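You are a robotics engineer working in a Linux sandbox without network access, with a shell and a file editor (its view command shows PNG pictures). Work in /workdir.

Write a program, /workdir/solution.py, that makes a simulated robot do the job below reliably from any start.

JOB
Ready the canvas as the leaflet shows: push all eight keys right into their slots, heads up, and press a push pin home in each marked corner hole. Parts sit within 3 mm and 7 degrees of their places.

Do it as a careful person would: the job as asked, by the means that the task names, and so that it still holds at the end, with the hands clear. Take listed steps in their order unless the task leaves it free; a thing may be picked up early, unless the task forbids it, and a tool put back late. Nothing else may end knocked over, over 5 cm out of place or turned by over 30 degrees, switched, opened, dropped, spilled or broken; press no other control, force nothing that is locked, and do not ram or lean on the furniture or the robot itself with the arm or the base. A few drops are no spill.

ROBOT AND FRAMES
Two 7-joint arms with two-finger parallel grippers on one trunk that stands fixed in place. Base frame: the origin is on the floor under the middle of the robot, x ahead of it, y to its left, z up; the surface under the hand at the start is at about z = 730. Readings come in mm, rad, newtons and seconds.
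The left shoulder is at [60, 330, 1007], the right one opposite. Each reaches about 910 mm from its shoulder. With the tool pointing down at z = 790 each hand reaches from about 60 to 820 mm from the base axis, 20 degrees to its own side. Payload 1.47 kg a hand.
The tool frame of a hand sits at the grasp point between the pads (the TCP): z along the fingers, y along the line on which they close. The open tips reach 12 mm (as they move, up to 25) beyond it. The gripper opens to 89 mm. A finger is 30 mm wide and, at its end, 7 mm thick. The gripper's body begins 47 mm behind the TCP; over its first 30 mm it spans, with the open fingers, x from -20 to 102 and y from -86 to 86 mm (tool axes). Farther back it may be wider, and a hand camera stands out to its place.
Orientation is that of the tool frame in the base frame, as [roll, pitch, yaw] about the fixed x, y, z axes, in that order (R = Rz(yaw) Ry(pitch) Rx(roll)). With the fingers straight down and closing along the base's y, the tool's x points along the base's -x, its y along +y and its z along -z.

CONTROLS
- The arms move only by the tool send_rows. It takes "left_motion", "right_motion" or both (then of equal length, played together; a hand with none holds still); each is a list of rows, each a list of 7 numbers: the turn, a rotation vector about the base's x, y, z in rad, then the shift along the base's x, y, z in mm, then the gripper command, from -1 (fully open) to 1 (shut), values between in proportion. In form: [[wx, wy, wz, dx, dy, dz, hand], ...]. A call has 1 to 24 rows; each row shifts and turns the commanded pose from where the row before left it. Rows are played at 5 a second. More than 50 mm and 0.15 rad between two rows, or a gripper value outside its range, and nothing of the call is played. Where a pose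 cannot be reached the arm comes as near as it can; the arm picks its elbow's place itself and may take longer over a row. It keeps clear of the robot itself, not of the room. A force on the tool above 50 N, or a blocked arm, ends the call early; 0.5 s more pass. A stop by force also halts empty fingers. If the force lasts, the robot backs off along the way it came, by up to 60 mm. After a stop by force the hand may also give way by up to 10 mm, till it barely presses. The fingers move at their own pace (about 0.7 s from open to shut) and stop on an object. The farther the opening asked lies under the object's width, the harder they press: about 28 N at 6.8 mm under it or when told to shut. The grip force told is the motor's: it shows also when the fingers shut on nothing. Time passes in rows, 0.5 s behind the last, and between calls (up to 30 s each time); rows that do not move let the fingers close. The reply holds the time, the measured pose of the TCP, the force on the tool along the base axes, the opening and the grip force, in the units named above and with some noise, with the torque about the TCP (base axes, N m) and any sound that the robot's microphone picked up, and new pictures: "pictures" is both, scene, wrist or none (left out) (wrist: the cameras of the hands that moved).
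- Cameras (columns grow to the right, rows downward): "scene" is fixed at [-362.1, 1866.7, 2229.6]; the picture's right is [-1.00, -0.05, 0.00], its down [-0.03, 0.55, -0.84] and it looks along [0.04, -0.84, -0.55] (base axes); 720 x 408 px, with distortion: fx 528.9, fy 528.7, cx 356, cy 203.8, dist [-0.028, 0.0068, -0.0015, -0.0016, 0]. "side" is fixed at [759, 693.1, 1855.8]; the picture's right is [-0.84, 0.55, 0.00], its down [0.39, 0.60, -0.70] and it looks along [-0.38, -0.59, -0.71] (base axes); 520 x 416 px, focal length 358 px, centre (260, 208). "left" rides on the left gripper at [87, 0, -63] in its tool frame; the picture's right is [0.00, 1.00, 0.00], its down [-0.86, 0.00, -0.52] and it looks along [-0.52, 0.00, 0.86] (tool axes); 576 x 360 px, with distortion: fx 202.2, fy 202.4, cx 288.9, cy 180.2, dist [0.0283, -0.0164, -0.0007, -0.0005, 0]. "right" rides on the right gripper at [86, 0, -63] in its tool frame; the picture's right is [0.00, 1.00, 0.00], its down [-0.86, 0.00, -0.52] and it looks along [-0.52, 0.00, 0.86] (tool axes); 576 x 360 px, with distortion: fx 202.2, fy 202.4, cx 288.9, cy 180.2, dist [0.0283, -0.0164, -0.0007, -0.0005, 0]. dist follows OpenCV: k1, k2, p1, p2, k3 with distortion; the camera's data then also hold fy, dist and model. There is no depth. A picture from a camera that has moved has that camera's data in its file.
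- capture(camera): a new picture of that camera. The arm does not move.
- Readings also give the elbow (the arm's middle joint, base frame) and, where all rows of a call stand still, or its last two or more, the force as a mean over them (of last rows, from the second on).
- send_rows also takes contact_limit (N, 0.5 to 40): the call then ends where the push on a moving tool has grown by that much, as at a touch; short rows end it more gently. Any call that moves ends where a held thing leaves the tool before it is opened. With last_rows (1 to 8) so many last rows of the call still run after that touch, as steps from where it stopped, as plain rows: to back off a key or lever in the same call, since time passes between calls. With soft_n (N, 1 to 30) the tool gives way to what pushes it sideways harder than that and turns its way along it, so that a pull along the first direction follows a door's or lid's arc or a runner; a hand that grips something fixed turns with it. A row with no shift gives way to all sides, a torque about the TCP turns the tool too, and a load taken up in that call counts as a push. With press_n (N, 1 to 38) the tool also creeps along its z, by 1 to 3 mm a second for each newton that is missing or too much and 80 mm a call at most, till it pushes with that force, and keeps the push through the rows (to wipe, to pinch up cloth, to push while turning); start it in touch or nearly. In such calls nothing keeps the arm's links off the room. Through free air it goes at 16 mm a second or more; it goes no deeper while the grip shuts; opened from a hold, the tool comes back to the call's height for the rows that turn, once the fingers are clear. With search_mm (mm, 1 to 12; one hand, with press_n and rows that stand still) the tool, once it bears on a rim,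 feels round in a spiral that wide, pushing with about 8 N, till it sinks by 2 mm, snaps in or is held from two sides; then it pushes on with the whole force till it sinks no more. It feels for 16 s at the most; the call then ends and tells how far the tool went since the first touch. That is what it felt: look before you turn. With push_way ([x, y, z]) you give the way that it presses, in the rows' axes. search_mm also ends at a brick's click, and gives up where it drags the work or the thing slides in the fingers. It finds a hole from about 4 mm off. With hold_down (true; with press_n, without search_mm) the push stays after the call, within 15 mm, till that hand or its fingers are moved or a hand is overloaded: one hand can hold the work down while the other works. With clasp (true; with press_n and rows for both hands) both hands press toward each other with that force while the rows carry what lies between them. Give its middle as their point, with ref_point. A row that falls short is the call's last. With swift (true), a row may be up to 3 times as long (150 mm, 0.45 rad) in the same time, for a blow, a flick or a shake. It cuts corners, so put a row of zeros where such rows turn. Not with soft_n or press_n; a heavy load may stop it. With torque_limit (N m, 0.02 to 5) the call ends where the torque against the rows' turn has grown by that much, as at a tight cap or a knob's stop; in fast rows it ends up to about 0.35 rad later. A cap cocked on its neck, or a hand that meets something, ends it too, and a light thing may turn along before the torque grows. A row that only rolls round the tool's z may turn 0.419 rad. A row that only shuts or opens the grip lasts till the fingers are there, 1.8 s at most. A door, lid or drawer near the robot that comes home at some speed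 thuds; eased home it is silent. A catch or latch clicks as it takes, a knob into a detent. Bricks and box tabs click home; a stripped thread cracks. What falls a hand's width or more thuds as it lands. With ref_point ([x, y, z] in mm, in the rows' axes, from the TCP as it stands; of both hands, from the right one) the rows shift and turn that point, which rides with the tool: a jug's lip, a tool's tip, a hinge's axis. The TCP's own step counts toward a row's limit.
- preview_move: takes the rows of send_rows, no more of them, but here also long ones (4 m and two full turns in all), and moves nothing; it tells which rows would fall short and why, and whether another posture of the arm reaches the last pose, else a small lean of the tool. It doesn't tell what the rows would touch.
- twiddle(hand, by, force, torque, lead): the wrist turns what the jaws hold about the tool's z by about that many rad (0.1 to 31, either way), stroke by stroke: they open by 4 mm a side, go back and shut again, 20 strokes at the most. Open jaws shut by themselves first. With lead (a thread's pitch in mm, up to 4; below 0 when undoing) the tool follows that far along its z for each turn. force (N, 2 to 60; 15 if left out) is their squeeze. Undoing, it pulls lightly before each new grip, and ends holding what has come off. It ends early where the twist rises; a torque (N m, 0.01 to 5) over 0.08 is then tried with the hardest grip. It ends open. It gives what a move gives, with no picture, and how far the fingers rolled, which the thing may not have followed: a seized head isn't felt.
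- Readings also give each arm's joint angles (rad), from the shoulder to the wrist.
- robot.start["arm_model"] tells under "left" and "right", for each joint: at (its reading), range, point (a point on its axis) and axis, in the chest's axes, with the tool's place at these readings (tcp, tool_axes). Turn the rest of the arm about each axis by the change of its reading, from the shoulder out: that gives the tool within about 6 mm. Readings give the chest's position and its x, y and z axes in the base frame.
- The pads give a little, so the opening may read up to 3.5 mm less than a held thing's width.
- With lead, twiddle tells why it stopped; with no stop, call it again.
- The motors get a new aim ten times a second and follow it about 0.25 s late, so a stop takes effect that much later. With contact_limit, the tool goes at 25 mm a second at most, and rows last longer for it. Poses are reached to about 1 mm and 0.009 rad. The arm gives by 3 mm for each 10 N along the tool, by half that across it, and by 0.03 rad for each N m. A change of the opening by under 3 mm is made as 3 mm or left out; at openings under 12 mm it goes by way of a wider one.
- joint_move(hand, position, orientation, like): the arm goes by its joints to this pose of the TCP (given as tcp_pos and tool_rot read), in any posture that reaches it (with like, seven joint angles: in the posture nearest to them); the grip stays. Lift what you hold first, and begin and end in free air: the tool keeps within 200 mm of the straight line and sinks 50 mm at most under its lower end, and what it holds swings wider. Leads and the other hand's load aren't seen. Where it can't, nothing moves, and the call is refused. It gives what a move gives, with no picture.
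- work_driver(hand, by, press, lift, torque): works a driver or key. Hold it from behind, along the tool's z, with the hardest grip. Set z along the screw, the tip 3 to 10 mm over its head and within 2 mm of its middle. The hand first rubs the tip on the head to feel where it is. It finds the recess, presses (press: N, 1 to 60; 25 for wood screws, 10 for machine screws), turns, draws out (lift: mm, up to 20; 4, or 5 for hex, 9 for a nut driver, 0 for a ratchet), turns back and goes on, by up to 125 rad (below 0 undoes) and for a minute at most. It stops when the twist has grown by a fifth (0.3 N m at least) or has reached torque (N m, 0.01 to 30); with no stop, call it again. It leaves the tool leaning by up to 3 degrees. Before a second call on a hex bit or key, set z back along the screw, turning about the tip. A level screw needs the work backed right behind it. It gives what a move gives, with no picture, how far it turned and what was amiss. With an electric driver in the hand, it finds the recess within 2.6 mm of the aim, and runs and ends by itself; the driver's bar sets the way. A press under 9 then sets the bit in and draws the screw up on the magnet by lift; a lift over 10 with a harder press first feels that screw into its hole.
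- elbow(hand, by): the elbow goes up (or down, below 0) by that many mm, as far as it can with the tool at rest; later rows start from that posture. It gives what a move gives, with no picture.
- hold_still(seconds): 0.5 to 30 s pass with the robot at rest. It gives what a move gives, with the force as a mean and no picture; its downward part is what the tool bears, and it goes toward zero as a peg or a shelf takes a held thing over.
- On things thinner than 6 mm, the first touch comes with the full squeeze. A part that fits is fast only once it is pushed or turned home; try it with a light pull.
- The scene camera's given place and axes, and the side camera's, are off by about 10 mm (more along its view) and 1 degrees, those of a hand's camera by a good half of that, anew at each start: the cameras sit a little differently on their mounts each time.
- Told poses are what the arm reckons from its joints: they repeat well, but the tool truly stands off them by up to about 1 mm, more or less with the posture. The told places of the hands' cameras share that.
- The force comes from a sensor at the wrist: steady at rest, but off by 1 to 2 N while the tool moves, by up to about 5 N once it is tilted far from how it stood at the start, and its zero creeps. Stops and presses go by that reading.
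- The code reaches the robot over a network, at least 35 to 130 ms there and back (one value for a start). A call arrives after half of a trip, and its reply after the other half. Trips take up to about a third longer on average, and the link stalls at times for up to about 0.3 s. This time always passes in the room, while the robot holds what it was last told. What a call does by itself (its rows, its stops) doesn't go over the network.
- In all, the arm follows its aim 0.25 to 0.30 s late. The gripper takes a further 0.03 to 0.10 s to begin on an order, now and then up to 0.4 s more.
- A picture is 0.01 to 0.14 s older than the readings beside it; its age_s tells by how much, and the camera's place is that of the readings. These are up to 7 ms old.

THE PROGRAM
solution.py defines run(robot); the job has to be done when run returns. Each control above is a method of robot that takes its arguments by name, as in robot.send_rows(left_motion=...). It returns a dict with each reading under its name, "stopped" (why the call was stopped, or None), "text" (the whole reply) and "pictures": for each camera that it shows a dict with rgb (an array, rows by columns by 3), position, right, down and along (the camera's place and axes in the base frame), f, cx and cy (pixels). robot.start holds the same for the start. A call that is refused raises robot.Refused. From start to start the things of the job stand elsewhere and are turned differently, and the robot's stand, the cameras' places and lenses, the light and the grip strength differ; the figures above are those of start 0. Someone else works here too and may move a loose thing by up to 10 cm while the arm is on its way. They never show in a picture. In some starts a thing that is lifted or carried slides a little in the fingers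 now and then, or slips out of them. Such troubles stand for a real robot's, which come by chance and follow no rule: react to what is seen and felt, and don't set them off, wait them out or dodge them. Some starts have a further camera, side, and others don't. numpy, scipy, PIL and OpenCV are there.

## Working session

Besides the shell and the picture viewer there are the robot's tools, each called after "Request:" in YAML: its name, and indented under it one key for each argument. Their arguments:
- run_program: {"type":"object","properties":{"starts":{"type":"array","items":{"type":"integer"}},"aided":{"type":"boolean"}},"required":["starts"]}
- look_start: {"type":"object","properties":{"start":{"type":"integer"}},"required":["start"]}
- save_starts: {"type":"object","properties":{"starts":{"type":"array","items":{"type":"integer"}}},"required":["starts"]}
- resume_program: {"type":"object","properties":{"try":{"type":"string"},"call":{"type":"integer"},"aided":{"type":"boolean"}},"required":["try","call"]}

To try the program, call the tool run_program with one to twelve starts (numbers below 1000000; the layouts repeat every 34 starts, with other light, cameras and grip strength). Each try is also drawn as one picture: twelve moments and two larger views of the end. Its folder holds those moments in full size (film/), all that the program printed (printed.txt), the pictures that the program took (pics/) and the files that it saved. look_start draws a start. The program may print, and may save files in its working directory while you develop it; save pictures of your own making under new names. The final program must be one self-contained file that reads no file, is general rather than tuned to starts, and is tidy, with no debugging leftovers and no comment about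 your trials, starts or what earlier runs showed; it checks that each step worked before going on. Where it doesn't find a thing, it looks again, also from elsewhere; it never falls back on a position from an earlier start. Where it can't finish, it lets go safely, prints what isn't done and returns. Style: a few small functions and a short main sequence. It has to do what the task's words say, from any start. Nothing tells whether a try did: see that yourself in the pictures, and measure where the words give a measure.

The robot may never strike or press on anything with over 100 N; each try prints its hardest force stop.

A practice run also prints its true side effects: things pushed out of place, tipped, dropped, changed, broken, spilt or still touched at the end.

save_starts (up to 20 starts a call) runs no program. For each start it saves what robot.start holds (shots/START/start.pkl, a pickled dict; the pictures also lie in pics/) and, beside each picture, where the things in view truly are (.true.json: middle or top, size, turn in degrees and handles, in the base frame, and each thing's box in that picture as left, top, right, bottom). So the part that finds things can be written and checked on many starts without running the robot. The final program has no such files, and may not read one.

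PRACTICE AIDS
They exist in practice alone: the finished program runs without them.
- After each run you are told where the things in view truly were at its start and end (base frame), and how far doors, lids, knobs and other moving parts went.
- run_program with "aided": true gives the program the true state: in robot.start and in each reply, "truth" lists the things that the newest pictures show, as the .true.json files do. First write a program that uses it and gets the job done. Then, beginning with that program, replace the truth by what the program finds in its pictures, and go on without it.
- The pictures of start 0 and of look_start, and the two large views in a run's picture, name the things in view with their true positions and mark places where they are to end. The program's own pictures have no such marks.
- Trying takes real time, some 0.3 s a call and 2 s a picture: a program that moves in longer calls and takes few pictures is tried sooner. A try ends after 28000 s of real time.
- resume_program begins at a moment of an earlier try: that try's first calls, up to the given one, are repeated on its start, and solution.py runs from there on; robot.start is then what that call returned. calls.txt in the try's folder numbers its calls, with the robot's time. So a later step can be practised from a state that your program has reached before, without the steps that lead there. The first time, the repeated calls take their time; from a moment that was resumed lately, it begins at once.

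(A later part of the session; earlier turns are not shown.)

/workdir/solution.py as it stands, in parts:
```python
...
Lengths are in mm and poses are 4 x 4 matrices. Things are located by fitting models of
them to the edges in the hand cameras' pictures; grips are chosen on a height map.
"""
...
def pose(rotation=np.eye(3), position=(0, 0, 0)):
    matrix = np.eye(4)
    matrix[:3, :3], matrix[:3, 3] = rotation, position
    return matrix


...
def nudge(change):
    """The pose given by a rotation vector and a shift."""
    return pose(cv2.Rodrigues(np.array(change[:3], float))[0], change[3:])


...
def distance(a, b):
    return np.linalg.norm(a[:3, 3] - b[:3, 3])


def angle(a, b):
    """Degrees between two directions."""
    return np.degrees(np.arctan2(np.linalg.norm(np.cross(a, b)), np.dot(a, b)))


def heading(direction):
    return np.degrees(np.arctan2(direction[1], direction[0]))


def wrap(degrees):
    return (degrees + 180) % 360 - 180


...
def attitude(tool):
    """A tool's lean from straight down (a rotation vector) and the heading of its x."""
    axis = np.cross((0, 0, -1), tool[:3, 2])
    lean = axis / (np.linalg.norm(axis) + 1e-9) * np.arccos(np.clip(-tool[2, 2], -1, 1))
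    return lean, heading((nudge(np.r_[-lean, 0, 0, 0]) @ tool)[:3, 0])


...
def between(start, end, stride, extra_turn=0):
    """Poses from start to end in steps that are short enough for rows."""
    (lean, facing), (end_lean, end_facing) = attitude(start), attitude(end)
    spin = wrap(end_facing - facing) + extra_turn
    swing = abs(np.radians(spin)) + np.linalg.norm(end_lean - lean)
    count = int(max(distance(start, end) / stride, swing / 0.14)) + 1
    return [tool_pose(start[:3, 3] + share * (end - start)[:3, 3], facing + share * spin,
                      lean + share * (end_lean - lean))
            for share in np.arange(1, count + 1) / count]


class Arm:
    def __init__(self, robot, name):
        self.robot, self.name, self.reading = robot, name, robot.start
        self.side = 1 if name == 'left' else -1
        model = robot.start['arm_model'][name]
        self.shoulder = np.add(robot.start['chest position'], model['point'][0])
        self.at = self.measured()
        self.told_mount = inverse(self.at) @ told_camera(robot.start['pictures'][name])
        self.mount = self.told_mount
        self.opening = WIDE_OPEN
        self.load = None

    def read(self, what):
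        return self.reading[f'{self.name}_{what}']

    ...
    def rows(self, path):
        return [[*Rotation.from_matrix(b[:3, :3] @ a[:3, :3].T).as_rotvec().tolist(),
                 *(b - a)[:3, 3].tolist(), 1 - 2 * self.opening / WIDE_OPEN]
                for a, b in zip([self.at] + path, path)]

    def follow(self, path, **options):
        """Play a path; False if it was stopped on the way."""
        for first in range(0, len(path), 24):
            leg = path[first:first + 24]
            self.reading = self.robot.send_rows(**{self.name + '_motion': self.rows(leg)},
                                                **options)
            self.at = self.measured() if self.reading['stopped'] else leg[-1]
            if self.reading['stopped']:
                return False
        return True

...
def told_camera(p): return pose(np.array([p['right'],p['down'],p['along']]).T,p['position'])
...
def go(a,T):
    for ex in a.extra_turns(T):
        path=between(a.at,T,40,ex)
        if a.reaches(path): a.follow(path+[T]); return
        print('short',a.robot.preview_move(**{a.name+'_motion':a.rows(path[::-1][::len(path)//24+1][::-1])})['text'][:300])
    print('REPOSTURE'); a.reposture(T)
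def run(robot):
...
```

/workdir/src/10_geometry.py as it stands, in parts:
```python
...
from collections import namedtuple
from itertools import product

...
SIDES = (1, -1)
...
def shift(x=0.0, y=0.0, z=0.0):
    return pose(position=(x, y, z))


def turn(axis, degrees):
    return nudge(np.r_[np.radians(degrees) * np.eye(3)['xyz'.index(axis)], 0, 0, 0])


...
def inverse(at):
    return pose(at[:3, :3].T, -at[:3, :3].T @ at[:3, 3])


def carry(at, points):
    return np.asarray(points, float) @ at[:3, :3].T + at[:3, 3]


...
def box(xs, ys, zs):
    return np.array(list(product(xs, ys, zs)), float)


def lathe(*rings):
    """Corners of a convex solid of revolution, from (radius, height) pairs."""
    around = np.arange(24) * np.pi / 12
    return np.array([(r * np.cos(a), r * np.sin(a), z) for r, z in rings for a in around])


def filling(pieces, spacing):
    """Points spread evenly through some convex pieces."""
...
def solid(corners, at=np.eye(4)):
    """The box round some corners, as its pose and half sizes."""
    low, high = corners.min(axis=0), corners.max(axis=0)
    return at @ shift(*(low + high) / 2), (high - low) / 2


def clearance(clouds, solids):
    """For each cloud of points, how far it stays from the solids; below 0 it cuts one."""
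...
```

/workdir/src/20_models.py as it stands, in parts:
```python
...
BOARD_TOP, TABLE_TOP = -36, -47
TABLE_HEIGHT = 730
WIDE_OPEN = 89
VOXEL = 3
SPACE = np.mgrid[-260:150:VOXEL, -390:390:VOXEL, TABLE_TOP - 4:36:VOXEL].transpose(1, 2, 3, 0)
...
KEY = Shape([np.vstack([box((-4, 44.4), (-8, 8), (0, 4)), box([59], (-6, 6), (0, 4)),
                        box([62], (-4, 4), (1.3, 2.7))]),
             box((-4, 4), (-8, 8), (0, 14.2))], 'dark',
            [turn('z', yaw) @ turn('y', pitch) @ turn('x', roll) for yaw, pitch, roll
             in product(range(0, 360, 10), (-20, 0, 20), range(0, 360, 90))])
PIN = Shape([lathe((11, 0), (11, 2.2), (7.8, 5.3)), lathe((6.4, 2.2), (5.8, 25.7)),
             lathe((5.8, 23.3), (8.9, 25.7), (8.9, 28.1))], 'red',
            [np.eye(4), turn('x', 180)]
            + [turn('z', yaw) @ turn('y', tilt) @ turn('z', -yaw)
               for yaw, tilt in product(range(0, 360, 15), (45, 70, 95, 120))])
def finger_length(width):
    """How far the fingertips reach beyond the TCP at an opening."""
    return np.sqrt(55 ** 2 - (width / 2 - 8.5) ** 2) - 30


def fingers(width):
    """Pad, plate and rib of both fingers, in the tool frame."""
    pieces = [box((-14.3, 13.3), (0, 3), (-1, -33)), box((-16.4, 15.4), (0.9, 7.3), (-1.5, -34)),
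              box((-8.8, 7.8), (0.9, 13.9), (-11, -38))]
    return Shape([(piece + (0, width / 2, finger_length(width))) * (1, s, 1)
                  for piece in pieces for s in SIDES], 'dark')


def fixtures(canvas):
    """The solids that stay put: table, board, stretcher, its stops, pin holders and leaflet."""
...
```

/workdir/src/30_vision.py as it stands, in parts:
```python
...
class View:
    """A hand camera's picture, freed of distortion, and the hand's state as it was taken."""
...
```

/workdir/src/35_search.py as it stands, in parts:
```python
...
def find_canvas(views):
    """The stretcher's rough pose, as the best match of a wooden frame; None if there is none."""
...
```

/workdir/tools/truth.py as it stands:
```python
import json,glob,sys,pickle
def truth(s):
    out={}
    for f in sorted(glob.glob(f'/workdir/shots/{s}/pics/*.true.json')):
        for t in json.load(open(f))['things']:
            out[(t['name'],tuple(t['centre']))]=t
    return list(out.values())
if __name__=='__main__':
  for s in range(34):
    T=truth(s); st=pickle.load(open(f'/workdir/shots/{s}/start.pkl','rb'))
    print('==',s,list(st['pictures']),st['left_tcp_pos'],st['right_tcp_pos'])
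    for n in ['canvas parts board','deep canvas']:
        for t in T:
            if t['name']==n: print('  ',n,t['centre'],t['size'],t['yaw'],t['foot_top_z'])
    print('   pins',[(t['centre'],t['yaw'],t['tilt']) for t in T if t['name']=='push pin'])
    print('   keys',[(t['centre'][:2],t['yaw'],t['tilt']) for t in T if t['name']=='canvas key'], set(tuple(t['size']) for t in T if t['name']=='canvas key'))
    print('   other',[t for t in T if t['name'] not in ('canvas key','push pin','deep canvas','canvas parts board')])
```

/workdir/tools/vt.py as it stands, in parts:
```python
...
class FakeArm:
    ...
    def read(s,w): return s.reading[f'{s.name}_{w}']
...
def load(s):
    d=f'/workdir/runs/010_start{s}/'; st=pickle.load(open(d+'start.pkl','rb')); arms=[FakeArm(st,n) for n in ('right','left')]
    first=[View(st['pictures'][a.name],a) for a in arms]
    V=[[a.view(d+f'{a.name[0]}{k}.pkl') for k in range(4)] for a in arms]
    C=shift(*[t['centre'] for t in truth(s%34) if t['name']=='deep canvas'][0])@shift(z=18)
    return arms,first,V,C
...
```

```bash
cd /workdir && cut -c1-200 runs/007_start7/printed.txt | tail -32; cut -c1-200 runs/008_start7/printed.txt | head -24; grep -h "short" runs/*/printed.txt | head -5 | cut -c1-400
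```

```text
push7.5 dz 7.2 right [391.8, -142.1, 825.2] err [-1.7 -0.1 -0.3] F [0.0, 0.0, 1.0] w 17.6 27.8 q [0.709, -0.044, -0.197, 2.55, -0.007, 0.635, -1.838] t 58.0 
push6.0 dz 6.5 right [391.9, -141.9, 824.5] err [-1.6  0.1  0.5] F [-0.6, -0.4, 3.0] w 17.6 27.7 q [0.709, -0.04, -0.197, 2.55, -0.005, 0.634, -1.84] t 58.9 
push4.5 dz 5.7 right [391.8, -142.2, 823.7] err [-1.7 -0.2  1.2] F [-1.5, -0.9, 4.9] w 17.6 27.7 q [0.709, -0.038, -0.197, 2.55, -0.005, 0.63, -1.84] t 59.8 
push3.0 dz 3.7 right [392.0, -142.1, 821.7] err [-1.5 -0.1  0.7] F [-1.1, -1.0, 4.1] w 17.6 27.6 q [0.709, -0.033, -0.197, 2.55, -0.003, 0.625, -1.841] t 60.6 
push1.5 dz 3.1 right [391.9, -142.1, 821.1] err [-1.6 -0.1  1.6] F [-2.0, -1.4, 6.2] w 17.6 28.0 q [0.709, -0.031, -0.197, 2.55, -0.003, 0.623, -1.841] t 61.5 
push0.0 dz 2.6 right [392.3, -142.0, 820.6] err [-1.2  0.   2.6] F [-2.0, -1.9, 8.2] w 17.6 27.8 q [0.709, -0.028, -0.197, 2.55, -0.002, 0.62, -1.841] t 62.3 
push-1.5 dz 2.1 right [392.5, -141.7, 820.1] err [-1.   0.3  3.6] F [-0.6, -1.8, 9.7] w 17.6 27.9 q [0.709, -0.028, -0.195, 2.552, -0.003, 0.614, -1.838] t 63.1 
push-3.0 dz 1.5 right [393.4, -141.2, 819.5] err [-0.1  0.8  4.5] F [-1.4, -1.0, 11.1] w 17.6 28.2 q [0.709, -0.023, -0.195, 2.55, 0.0, 0.611, -1.843] t 64.1 
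push-4.5 dz 1.1 right [393.7, -140.7, 819.1] err [0.2 1.3 5.6] F [-1.3, -1.4, 13.2] w 17.6 27.3 q [0.709, -0.023, -0.195, 2.552, -0.002, 0.606, -1.841] t 64.9 
push-6.0 dz 0.8 right [394.0, -140.4, 818.8] err [0.5 1.6 6.8] F [-1.2, -0.9, 14.6] w 17.6 28.5 q [0.709, -0.023, -0.195, 2.553, -0.002, 0.602, -1.841] t 65.8 
push-7.5 dz 0.5 right [394.2, -140.0, 818.5] err [0.7 2.  8. ] F [-2.1, -1.4, 17.1] w 17.6 27.2 q [0.709, -0.021, -0.194, 2.552, 0.0, 0.6, -1.841] t 66.6 
push-9.0 dz -0.4 right [394.5, -139.9, 817.6] err [1.  2.1 8.6] F [-3.5, -1.2, 18.2] w 17.6 28.1 q [0.709, -0.016, -0.194, 2.552, 0.003, 0.599, -1.845] t 67.5 
push-10.5 dz -2.6 right [394.2, -139.9, 815.4] err [0.7 2.1 7.9] F [-1.9, -1.1, 17.0] w 17.6 28.2 q [0.709, -0.012, -0.194, 2.555, 0.003, 0.588, -1.845] t 68.3 
[{'name': 'push pin', 'centre': [293.0, 83.0, 751.0], 'size': [22.0, 22.0, 40.0], 'yaw': -149.0, 'tilt': 94, 'foot_top_z': [737.0, 766.0]}, {'name': 'push pin', 'centre': [325.0, 0.0, 764.0], 'size': 
press14 dz 3.3 right [391.4, -141.5, 833.3] err [-2.1  0.5  1.3] F [-0.5, -0.4, 3.8] w 0.0 21.4 q [0.799, -0.065, -0.284, 2.541, -0.03, 0.665, -1.819] t 74.9 
press12 dz 3.2 right [391.6, -141.3, 833.2] err [-1.9  0.7  3.2] F [-3.0, -2.1, 9.1] w 0.0 22.1 q [0.799, -0.063, -0.284, 2.539, -0.028, 0.665, -1.819] t 75.7 
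press10 dz 3.1 right [391.8, -141.2, 833.1] err [-1.7  0.8  5.1] F [-3.5, -2.3, 13.1] w 0.0 21.3 q [0.799, -0.063, -0.284, 2.539, -0.028, 0.663, -1.819] t 76.5 
press8 dz 3.4 right [392.4, -141.0, 833.4] err [-1.1  1.   7.4] F [-5.1, -3.3, 17.6] w 0.0 21.2 q [0.799, -0.061, -0.284, 2.539, -0.026, 0.663, -1.82] t 77.4 
press6 dz 3.3 right [392.8, -140.7, 833.3] err [-0.7  1.3  9.3] F [-6.7, -4.3, 22.0] w 0.0 22.4 q [0.798, -0.059, -0.284, 2.538, -0.024, 0.663, -1.82] t 78.2 
press4 dz 3.2 right [393.0, -140.6, 833.2] err [-0.5  1.4 11.2] F [-7.6, -4.4, 25.9] w 0.0 21.8 q [0.798, -0.059, -0.284, 2.538, -0.024, 0.66, -1.822] t 79.1 
press2 dz 3.1 right [393.5, -140.4, 833.1] err [ 0.   1.6 13.1] F [-9.1, -5.3, 30.4] w 0.0 21.8 q [0.798, -0.056, -0.284, 2.536, -0.023, 0.66, -1.824] t 79.9 
park right [397.6, -520.4, 1019.5] err [-2.4 -0.4 -0.5] F [0.3, 0.2, -0.2] w 0.0 21.5 q [0.321, -0.417, -0.714, 2.189, -0.274, 1.288, -1.838] t 86.3 
0 left [488.5, -27.6, 935.3] err [-0.32 -0.14 -0.56] F [0.4, 0.4, 0.3] w 88.7 0.1 q [0.19, 0.375, 0.59, 1.716, -0.229, 1.122, -1.955] t 90.3 
1 left [529.0, 27.2, 917.3] err [-0.5   0.27  0.2 ] F [0.4, 0.4, 0.3] w 88.7 0.1 q [-0.044, 0.489, 0.562, 1.651, 0.185, 1.182, -1.881] t 92.8 
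2 left [427.8, -11.4, 925.6] err [-0.97 -0.31 -0.86] F [-0.2, 0.5, 0.0] w 33.7 0.1 q [0.222, -0.016, 0.579, 2.278, -0.33, 0.62, -0.705] t 95.6 
3 left [514.1, -58.9, 928.4] err [-0.96  0.45 -1.01] F [-0.1, 0.5, 0.1] w 88.7 0.1 q [0.552, 0.92, 0.37, 0.785, -0.255, 1.82, 0.108] t 99.3 
4 left [429.8, -18.9, 927.1] err [-1.19  1.38 -0.97] F [-0.2, 0.0, 0.1] w 21.6 0.0 q [0.433, 0.04, 0.372, 2.185, -0.243, 0.719, 0.784] t 101.9 
5 left [431.9, -1.0, 925.5] err [-0.51  0.27 -0.59] F [-0.4, 0.4, 0.1] w 88.4 0.0 q [0.391, -0.063, 0.339, 2.363, 0.023, 0.483, 1.574] t 104.8 
6 left [477.7, -38.4, 935.2] err [-0.09  0.51 -0.66] F [-0.2, 0.4, 0.0] w 0.0 20.6 q [0.457, 0.33, 0.305, 1.728, -0.11, 1.103, 2.183] t 107.2 
7 left [468.3, 0.9, 931.4] err [-0.48  0.64 -1.41] F [0.2, 0.3, 0.1] w 14.0 0.0 q [0.374, 0.079, 0.267, 2.128, 0.182, 0.724, 2.424] t 109.5 
touch left [393.6, 0.1, 800.9] err [0. 0. 0.] F [-0.2, 0.6, 0.4] w 0.0 22.5 q [0.449, 0.279, 0.332, 2.236, -0.147, 0.649, 1.751] t 116.1 stopped in row 8 (left hand): the force on the tool changed by 
park left [400.4, 520.8, 1020.2] err [0.4 0.8 0.2] F [0.0, 0.4, 0.0] w 0.0 22.6 q [0.37, -0.417, -0.747, 2.175, -0.293, 1.299, -1.82] t 124.1 
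over [392.8, -142.4, 834.8] cmd [ 393.5 -142.   835. ] F [0.3, -0.1, -0.5] w 0.0  []
press38 [396.6, -139.7, 832.9] cmd [ 393.5 -142.   835. ] F [-9.3, -6.7, 37.4] w 0.0  []
clock: 78.4
left_tcp_pos: [399.4, 520.0, 1020.0]
left_tool_rot: [-3.138, -0.004, -1.574]
left_wrist_force: [-0.2, 0.5, 0.2]
left_mean force: [-0.11, 0.48, 0.17]
left_torque: [-0.08, -0.02, 0.01]
left_width: 88.7
left_grasp_force: 0.0
left_joint angles: [-0.475, -0.298, -0.033, 2.196, -0.005, 1.244, -2.079]
left_elbow: [26.8, 315.0, 1301.9]
right_tcp_pos: [396.6, -139.7, 832.9]
right_tool_rot: [3.136, -0.002, 2.356]
right_wrist_force: [-9.3, -6.7, 37.4]
right_mean force: [-8.81, -6.26, 33.32]
right_torque: [-0.2, 0.42, 0.02]
right_width: 0.0
right_grasp_force: 21.0
right_joint angles: [0.796, -
    [([393.0, -142.0, 789.0], 2, [768.0, 809.0])] [[480.0, -30.0, 759.0]]
grip [325.6, -0.2, 797.3] cmd [325.   0. 797.] F [0.2, -0.3, -0.3] w 17.6  []
hover [393.7, 82.6, 830.9] cmd [394.1  81.8 831.3] F [0.5, -0.2, 0.0] w 17.6  []
home [394.1  81.8 818.3]
{'stopped': None, 'text': 'right hand would fall short: row 1, 2, 3 (row 1: the arm is stretched; short by 194.0 mm and 0.0 rad; another posture of the arm reaches the last pose)', 'right hand would fall short': 'row 1, 2, 3 (row 1: the arm is stretched; short by 194.0 mm and 0.0 rad; another posture of the arm reaches the last pose)', 'truth': [{'name': 'canvas key', 'centre': [351.0, 233.0, 748.
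short right hand would fall short: row 3, 4, 5, 6, 7 (row 3: the arm is stretched; short by 9.0 mm and 0.105 rad; no clear posture reaches the last pose from here; it does with the tool turned by [0.401, -0.314, -0.122] rad about the base axes)
short right hand would fall short: row 6, 7, 8, 9, 10, 11, 12, 13, 14, 15, 16, 17, 18 (row 6: the arm is stretched; short by 1.0 mm and 0.07 rad; no clear posture reaches the last pose from here; it does with the tool turned by [0.401, -0.314, -0.122] rad about the base axes)
short right hand would fall short: row 7 (row 7: the arm is stretched; short by 5.0 mm and 0.052 rad; no clear posture reaches the last pose from here; it does with the tool turned by [0.192, -0.157, -0.07] rad about the base axes)
short right hand would fall short: row 14, 15, 16, 17, 18 (row 14: joint 7 at its end (1 is at the shoulder); short by 1.0 mm and 0.122 rad; no clear posture reaches the last pose from here; it does with the tool turned by [0.192, -0.157, -0.07] rad about the base axes)
```

```bash
cd /workdir && cat >> src/20_models.py <<'E'


def hand_pieces(width):
    """The fingers' links, the gripper's body, the camera with its stalk, and the wrist."""
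    tip, gap = finger_length(width), width / 2
    links = np.vstack([box((-20, 20), (gap - 3, gap + 24), [tip - 31]),
                       box((-20, 20), (gap / 2 - 2, gap + 50), [tip - 65])])
    return [links, links * (1, -1, 1), box((-22, 22), (-gap - 50, gap + 50), (-45, -80)),
            box((-40, 40), (-66, 66), (-80, -140)), box((66, 106), (-22, 22), (-43, -160)),
            lathe((52, -140), (52, -190)), lathe((85, -190), (85, -290))]


@cache
def hand_cloud(opening):
    """Points that stand for a hand, closest together at its fingers."""
    pieces = hand_pieces(opening)
    return np.vstack([filling(fingers(opening).pieces, 6), filling(pieces[:5], 16), *pieces[5:]])


# ---------------------------------------------------------------- parts and seats

# A grip lists poses of the tool in the part's frame, all turned alike, the best first.
Grip = namedtuple('Grip', 'poses width opening cost')
# A part goes `depth` into its seat along its `way`; its `spins` leave it looking the same.
Kind = namedtuple('Kind', 'name shape count way depth spins grips pushers')
Seat = namedtuple('Seat', 'kind at')
Part = namedtuple('Part', 'kind at')


def fingertips_at(point, lean, side, width, across=0.0, beyond=0.0):
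    """A tool that closes along x and leans about it, with its tips at or beyond a point."""
    return (shift(*point) @ turn('x', lean) @ turn('z', 90 * side) @ turn('x', 180)
            @ shift(across, 0, beyond - finger_length(width)))


def grips_on(face, width, leans, least_cover, keep_off):
    """Grips whose pads cover enough of a face's points and keep off a piece of the part."""
    grips, cloud = [], filling(fingers(width).pieces, 4)
    for lean, side in product(leans, SIDES):
        poses = np.array([fingertips_at(face.mean(axis=0), lean, side, width, across, beyond)
                          for across, beyond in product(np.arange(-12, 13, 1.5), range(12))])
        x, _, z = np.transpose([carry(inverse(at), face) for at in poses], (2, 0, 1))
        inside = np.minimum(13.8 - abs(x), finger_length(width) - 1 - z)
        cover = (0.5 + np.tanh(inside / 2) / 2).mean(axis=1)
        cover *= clearance(np.array([carry(at, cloud) for at in poses]), [solid(keep_off)]) > 1.2
        order = [k for k in np.argsort(-cover) if cover[k] > least_cover]
        if order:
            grips.append(Grip(poses[order], width, width + 14, 0))
    return grips


KEY_GRIPS = grips_on(box([0], range(-7, 8, 2), range(5, 14, 2)), 8, range(-90, 91, 10), 0.3,
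                     KEY.pieces[0])
PIN_GRIPS = grips_on(box([0], range(-5, 6, 2), range(22, 33, 2)), 17.7, range(0, 71, 10), 0.7,
                     PIN.pieces[0])
KEYS = Kind('key', KEY, 8, np.array([1, 0, 0]), 20, [np.eye(4)], KEY_GRIPS,
            [Grip(shift(x=-11.5) @ grip.poses, 0, 0, 0) for grip in KEY_GRIPS])
PINS = Kind('pin', PIN, 4, np.array([0, 0, -1]), 12, [turn('z', a) for a in range(0, 360, 15)],
            PIN_GRIPS,
            [Grip(fingertips_at((0, 0, 26.6), lean, side, 0, side * min(lean, 15))[None], 0, 0, 0)
             for lean, side in product((0, 15, 25, 35), SIDES)])
CORNERS = list(product(SIDES, SIDES))
SEATS = ([Seat(KEYS, shift(29.5 * x, 84 * y, -20.8) @ turn('z', 90 - 90 * x)) for y, x in CORNERS]
         + [Seat(KEYS, shift(58.5 * x, -55 * y, -14) @ turn('z', -90 * y)) for y, x in CORNERS]
         + [Seat(PINS, shift(86.5 * x, 112 * y, 0)) for y, x in CORNERS])
E
sed -i 's/^from itertools import product/from functools import cache\nfrom itertools import product/' src/10_geometry.py
cat > tools/t_grips.py <<'E'
import time; t=time.time()
exec(open('/workdir/tools/vt.py').read())
print(time.time()-t,len(hand_cloud(22)))
S=fixtures(np.eye(4))
for kind,seats in ((KEYS,(0,4)),(PINS,(8,))):
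  for g in kind.grips[::2]+kind.pushers[::2]*(kind is PINS):
    z=g.poses[0][:3,2]; out=f'lean {np.degrees(np.arctan2(z[1],-z[2])):.0f} n {len(g.poses)} tip {carry(g.poses[0],(0,0,finger_length(g.width)))}'
    for k in seats:
        c=clearance(np.array([carry(SEATS[k].at@p,hand_cloud(g.opening)) for p in g.poses]),S); i=np.flatnonzero(c>2)
        out+=f' | seat{k} '+(f'#{i[0]} {carry(g.poses[i[0]],(0,0,finger_length(g.width)))}' if len(i) else 'none')
    print(out)
E
python3 tools/t_grips.py; python3 --version
```

```text
1.7606115341186523 1484
lean -90 n 12 tip [  0. -11.  21.] | seat0 none | seat4 none
lean -70 n 3 tip [-0.   -6.92 19.25] | seat0 none | seat4 none
lean -50 n 3 tip [ -0.   -10.01  16.26] | seat0 none | seat4 none
lean -40 n 6 tip [-0.   -9.33 14.22] | seat0 none | seat4 none
lean -30 n 20 tip [-0.   -8.79 11.77] | seat0 #11 [ -0.   -11.89  12.4 ] | seat4 none
lean -20 n 45 tip [0.   0.73 6.61] | seat0 #17 [ -0.   -10.89   9.77] | seat4 #4 [-0.   -9.48  9.26]
lean -10 n 68 tip [ 0.   -0.52  6.05] | seat0 #10 [-0.   -9.56  6.62] | seat4 #7 [ 0.   -6.43  7.09]
lean -0 n 83 tip [ 0. -0.  5.] | seat0 #5 [ 0.  -4.5  5. ] | seat4 #5 [ 0.  -4.5  5. ]
lean 10 n 67 tip [0.   0.52 6.05] | seat0 #8 [ 0.   -5.39  5.  ] | seat4 #8 [ 0.   -5.39  5.  ]
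lean 20 n 43 tip [0.   0.68 7.12] | seat0 #2 [-0.   -3.54  5.58] | seat4 #2 [-0.   -3.54  5.58]
lean 30 n 17 tip [ 0.   10.09 12.52] | seat0 #2 [-0.  -5.2  6. ] | seat4 #1 [ 0.    8.29 12.63]
lean 40 n 3 tip [ 0.    8.69 14.98] | seat0 none | seat4 #0 [ 0.    8.69 14.98]
lean 50 n 1 tip [ 0.    9.25 16.91] | seat0 none | seat4 #0 [ 0.    9.25 16.91]
lean 60 n 3 tip [-0.    8.6  17.89] | seat0 none | seat4 none
lean 80 n 4 tip [-0.    6.02 20.12] | seat0 none | seat4 none
lean -0 n 114 tip [ 0. -0. 16.] | seat8 #0 [ 0. -0. 16.]
lean 10 n 113 tip [ 0.    1.91 16.17] | seat8 #0 [ 0.    1.91 16.17]
lean 20 n 114 tip [ 0.    3.76 16.66] | seat8 #0 [ 0.    3.76 16.66]
lean 30 n 114 tip [ 0.    5.5  17.47] | seat8 #0 [ 0.    5.5  17.47]
lean 40 n 105 tip [ 0.    7.07 18.57] | seat8 #0 [ 0.    7.07 18.57]
lean 50 n 87 tip [ 0.    8.43 19.93] | seat8 #0 [ 0.    8.43 19.93]
lean 60 n 77 tip [ 0.    9.53 21.5 ] | seat8 #0 [ 0.    9.53 21.5 ]
lean 70 n 75 tip [ 0.   10.34 23.24] | seat8 #0 [ 0.   10.34 23.24]
lean -0 n 1 tip [ 0.   0.  26.6] | seat8 #0 [ 0.   0.  26.6]
lean 15 n 1 tip [ 0.   14.49 30.48] | seat8 #0 [ 0.   14.49 30.48]
lean 25 n 1 tip [ 0.   13.59 32.94] | seat8 #0 [ 0.   13.59 32.94]
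lean 35 n 1 tip [ 0.   12.29 35.2 ] | seat8 #0 [ 0.   12.29 35.2 ]
Python 3.13.15
```

```bash
cd /workdir && cat > src/40_arm.py <<'E'


# ---------------------------------------------------------------- arms

class Setback(Exception):
    """A step did not work; the seat in question is tried afresh."""


def attitude(tool):
    """A tool's lean from straight down (a rotation vector) and the heading of its x."""
    axis = np.cross((0, 0, -1), tool[:3, 2])
    lean = axis / (np.linalg.norm(axis) + 1e-9) * np.arccos(np.clip(-tool[2, 2], -1, 1))
    return lean, heading((nudge(np.r_[-lean, 0, 0, 0]) @ tool)[:3, 0])


def tool_pose(position, facing, lean=(0, 0, 0)):
    return nudge(np.r_[lean, position]) @ turn('z', facing) @ turn('x', 180)


def between(start, end, stride, spin=None):
    """Poses from start to end in steps that are short enough for rows."""
    (lean, facing), (end_lean, end_facing) = attitude(start), attitude(end)
    spin = wrap(end_facing - facing) if spin is None else spin
    swing = abs(np.radians(spin)) + np.linalg.norm(end_lean - lean)
    count = int(max(distance(start, end) / stride, swing / 0.12)) + 1
    return [tool_pose(start[:3, 3] + share * (end - start)[:3, 3], facing + share * spin,
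                      lean + share * (end_lean - lean))
            for share in np.arange(1, count + 1) / count]


class Arm:
    def __init__(self, robot, name):
        self.robot, self.name, self.side = robot, name, 1 if name == 'left' else -1
        self.shoulder = np.add(robot.start['chest position'],
                               robot.start['arm_model'][name]['point'][0])
        self.note(robot.start)
        self.told_mount = inverse(self.at) @ told_camera(robot.start['pictures'][name])
        self.mount, self.opening = self.told_mount, WIDE_OPEN
        self.rest = tool_pose((400, 520 * self.side, 1020), -90 * self.side)
        self.load = None

    def note(self, reading):
        self.reading = reading
        self.at = pose(Rotation.from_euler('xyz', self.read('tool_rot')).as_matrix(),
                       self.read('tcp_pos'))

    def read(self, what):
        return self.reading[f'{self.name}_{what}']

    def look(self):
        picture = self.robot.capture(camera=self.name)['pictures'][self.name]
        self.at = told_camera(picture) @ inverse(self.told_mount)
        return View(picture, self)

    def motion(self, path):
        return {f'{self.name}_motion': [
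            [*Rotation.from_matrix(b[:3, :3] @ a[:3, :3].T).as_rotvec().tolist(),
             *(b - a)[:3, 3].tolist(), 1 - 2 * self.opening / WIDE_OPEN]
            for a, b in zip([self.at] + path, path)]}

    def follow(self, path, **options):
        """Play a path; False if it was stopped on the way."""
        for first in range(0, len(path), 24):
            self.note(self.robot.send_rows(**self.motion(path[first:first + 24]), **options))
            if self.reading['stopped']:
                return False
        return True

    def slide(self, target, stride=12, **options):
        return self.follow(between(self.at, target, stride), **options)

    def ease(self, target):
        """Go straight to a pose near other things, and make good what is left of the way."""
        if not self.slide(target, 5, contact_limit=5):
            raise Setback(f'the {self.name} hand met something')
        for _ in range(2):
            if distance(self.at, target) > 0.5:
                self.slide(target)

    def set_opening(self, opening):
        self.opening = opening
        self.follow([self.at])

    def raised(self, tool):
        """A pose, lifted as far as it takes for hand and load to pass over everything."""
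        cloud = hand_cloud(24)
        if self.load:
            cloud = np.vstack([cloud, carry(self.load.at, self.load.kind.extent)])
        return shift(z=max(0, TRAVEL_HEIGHT - carry(tool, cloud)[:, 2].min())) @ tool

    def wrist(self, tool):
        return tool[:3, 3] - 247 * tool[:3, 2] - self.shoulder

    def wound(self, tool):
        """About how far the last joint is from its middle, in degrees."""
        return wrap(attitude(tool)[1] - heading(self.wrist(tool)))

    def effort(self, tool):
        """A guess at how awkward a pose is for this arm."""
        lean, reach = angle(tool[:3, 2], (0, 0, -1)), np.linalg.norm(self.wrist(tool))
        if lean > 66 or reach > 720:
            return np.inf
        return ((lean / 30) ** 2 + reach / 200 + (max(0, reach - 620) / 40) ** 2
                + (max(0, abs(self.wound(tool)) - 110) / 20) ** 2)

    def route(self, start, end):
        """The way over everything from one pose to above another, without overwinding."""
        wound = self.wound(start)
        if start is self.at:
            joint = self.side * np.degrees(self.read('joint angles')[6])
            wound = joint + wrap(wound - joint)
        spin = self.wound(end) - wound + wrap(heading(self.wrist(end)) - heading(self.wrist(start)))
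        path = [self.raised(at) for at in between(self.raised(start), self.raised(end), 30, spin)]
        return between(start, self.raised(start), 20) + path

    def reaches(self, *stops):
        """Whether the arm can visit these poses in turn, coming down on each from above."""
        path = []
        for start, end in zip((self.at,) + stops, stops):
            route = self.route(start, end)
            path += route[::-(len(route) // (22 // len(stops)) + 1)][::-1] + [end]
        reply = self.robot.preview_move(**self.motion(path))
        self.why = reply['text']
        return 'fall short' not in reply['text']

    def travel(self, target):
        """Go over everything to a pose, or to above it if it is low."""
        target = self.raised(target)
        if not self.reaches(target):
            self.reposture(target)
        elif not self.follow(self.route(self.at, target)):
            raise Setback(f'the {self.name} hand was stopped on its way')
        if distance(self.at, target) > 15:
            raise Setback(f'the {self.name} hand fell short')

    def reposture(self, target):
        """Go to a pose by the joints, high above the work, and end with the elbow up."""
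        print('   REPOSTURE', self.why[:200])
        self.slide(shift(z=80) @ self.raised(self.at), 20)
        bearing = np.radians(heading(self.wrist(target)))
        self.note(self.robot.joint_move(
            hand=self.name, position=(target[:3, 3] + (0, 0, 80)).tolist(),
            orientation=Rotation.from_matrix(target[:3, :3]).as_euler('xyz').tolist(),
            like=[-self.side * bearing, 0.3, 0, 1.8, 0, 1,
                  self.side * np.radians(self.wound(target))]))
        self.slide(target, 20)
E
cat > src/50_scene.py <<'E'


# ---------------------------------------------------------------- the scene

class Scene:
    """What is known of the canvas and the parts, and the arms that work on them."""

    def __init__(self, robot):
        self.arms = [Arm(robot, 'right'), Arm(robot, 'left')]
        self.canvas = find_canvas([View(robot.start['pictures'][arm.name], arm)
                                   for arm in self.arms])
        self.parts = []

    def solids(self, but=None):
        return fixtures(self.canvas) + [each for part in self.parts if part is not but
                                        for each in part.kind.shape.solids(part.at)]

    def replace(self, old, new=None):
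        self.parts = [part for part in self.parts if part is not old] + ([new] if new else [])

    def gap(self, part, seat):
        """How far a part is short of home in a seat; None if it is not in that seat."""
        kind, off = seat.kind, inverse(self.canvas @ seat.at) @ part.at
        if part.kind is not kind:
            return None
        gap, tip = -off[:3, 3] @ kind.way, kind.extent[-1]
        astray = np.linalg.norm(np.cross(carry(off, tip) - tip, kind.way))
        upright = angle(off[:3, 2], (0, 0, 1)) < 20
        return gap if -4 < gap < kind.depth and astray < 4 and upright else None

    def occupant(self, seat):
        return next((part for part in self.parts if self.gap(part, seat) is not None), None)

    def is_done(self, seat):
        part = self.occupant(seat)
        return part is not None and self.gap(part, seat) < 2

    def loose(self, kind):
        return [part for part in self.parts
                if part.kind is kind and all(self.gap(part, seat) is None for seat in SEATS)]

    def make_way(self, arm=None):
        """Send all arms but one to their rest."""
        for other in self.arms:
            if other is not arm and distance(other.at, other.rest) > 20:
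                other.travel(other.rest)

    def tour(self, arm):
        """Pictures of this arm's half of the table, from all sides."""
        self.make_way(arm)
        arm.opening, views = WIDE_OPEN, []
        for x, y, facing in ((-200, -50, -90), (-100, 130, -90), (20, 330, 90), (-110, 150, 90)):
            camera = carry(self.canvas, (x, y * arm.side, 185))
            tool = tool_pose(camera, facing * arm.side) @ shift(*-arm.told_mount[:3, 3])
            if not arm.reaches(tool):
                tool = tool @ shift(*arm.told_mount[:3, 3]) @ turn('y', 0)
                print('   tour', x, y, arm.why[:200]); continue
            arm.travel(tool)
            views.append(arm.look())
        return views
E
python3 - <<'E'
s=open('/workdir/src/20_models.py').read()
s=s.replace("TABLE_HEIGHT = 730\n","TABLE_HEIGHT = 730\nTRAVEL_HEIGHT = TABLE_HEIGHT + 92\n")
s=s.replace("'name shape count way depth spins grips pushers'","'name shape count extent way depth spins grips pushers'")
s=s.replace("KEY, 8, np.array([1, 0, 0]), 20, [np.eye(4)], KEY_GRIPS,","KEY, 8, np.vstack([*KEY.pieces, (62, 0, 2)]), np.array([1, 0, 0]), 20,\n            [np.eye(4)], KEY_GRIPS,")
s=s.replace("PIN, 4, np.array([0, 0, -1]), 12, [turn('z', a) for a in range(0, 360, 15)],\n            PIN_GRIPS,","PIN, 4, np.vstack([*PIN.pieces, (0, 0, -12)]), np.array([0, 0, -1]), 12,\n            [turn('z', a) for a in range(0, 360, 15)], PIN_GRIPS,")
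open('/workdir/src/20_models.py','w').write(s)
E
cat > tools/dbg.py <<'E'


# ---- development only
import pickle, time
np.set_printoptions(suppress=True, linewidth=200, precision=2)
_look = Arm.look
def _saving_look(self):
    picture = self.robot.capture(camera=self.name)['pictures'][self.name]
    self.at = told_camera(picture) @ inverse(self.told_mount)
    n = _saving_look.n = getattr(_saving_look, 'n', -1) + 1
    v = View(picture, self); v.n = n
    pickle.dump({'pic': picture, 'arm': self.name, 'mount': self.mount, 'load': None if self.load is None else (self.load.kind.name, self.load.at),
                 'r': {k: x for k, x in self.reading.items() if k != 'pictures'}}, open(f'v{n:03}.pkl', 'wb'))
    return v
Arm.look = _saving_look
E
cat > tools/exp3.py <<'E'
def run(robot):
    pickle.dump(robot.start,open('start.pkl','wb'))
    sc=Scene(robot)
    for a in sc.arms: sc.tour(a)
    print(a.reading['clock'])
E
cat src/[1-5]*.py tools/dbg.py tools/exp3.py > solution.py; python3 -c "exec(open('solution.py').read())"; df -h /workdir | tail -1; du -sh runs
```

```text
/dev/vda        252G  1.9G   80G   3% /
354M	runs
```

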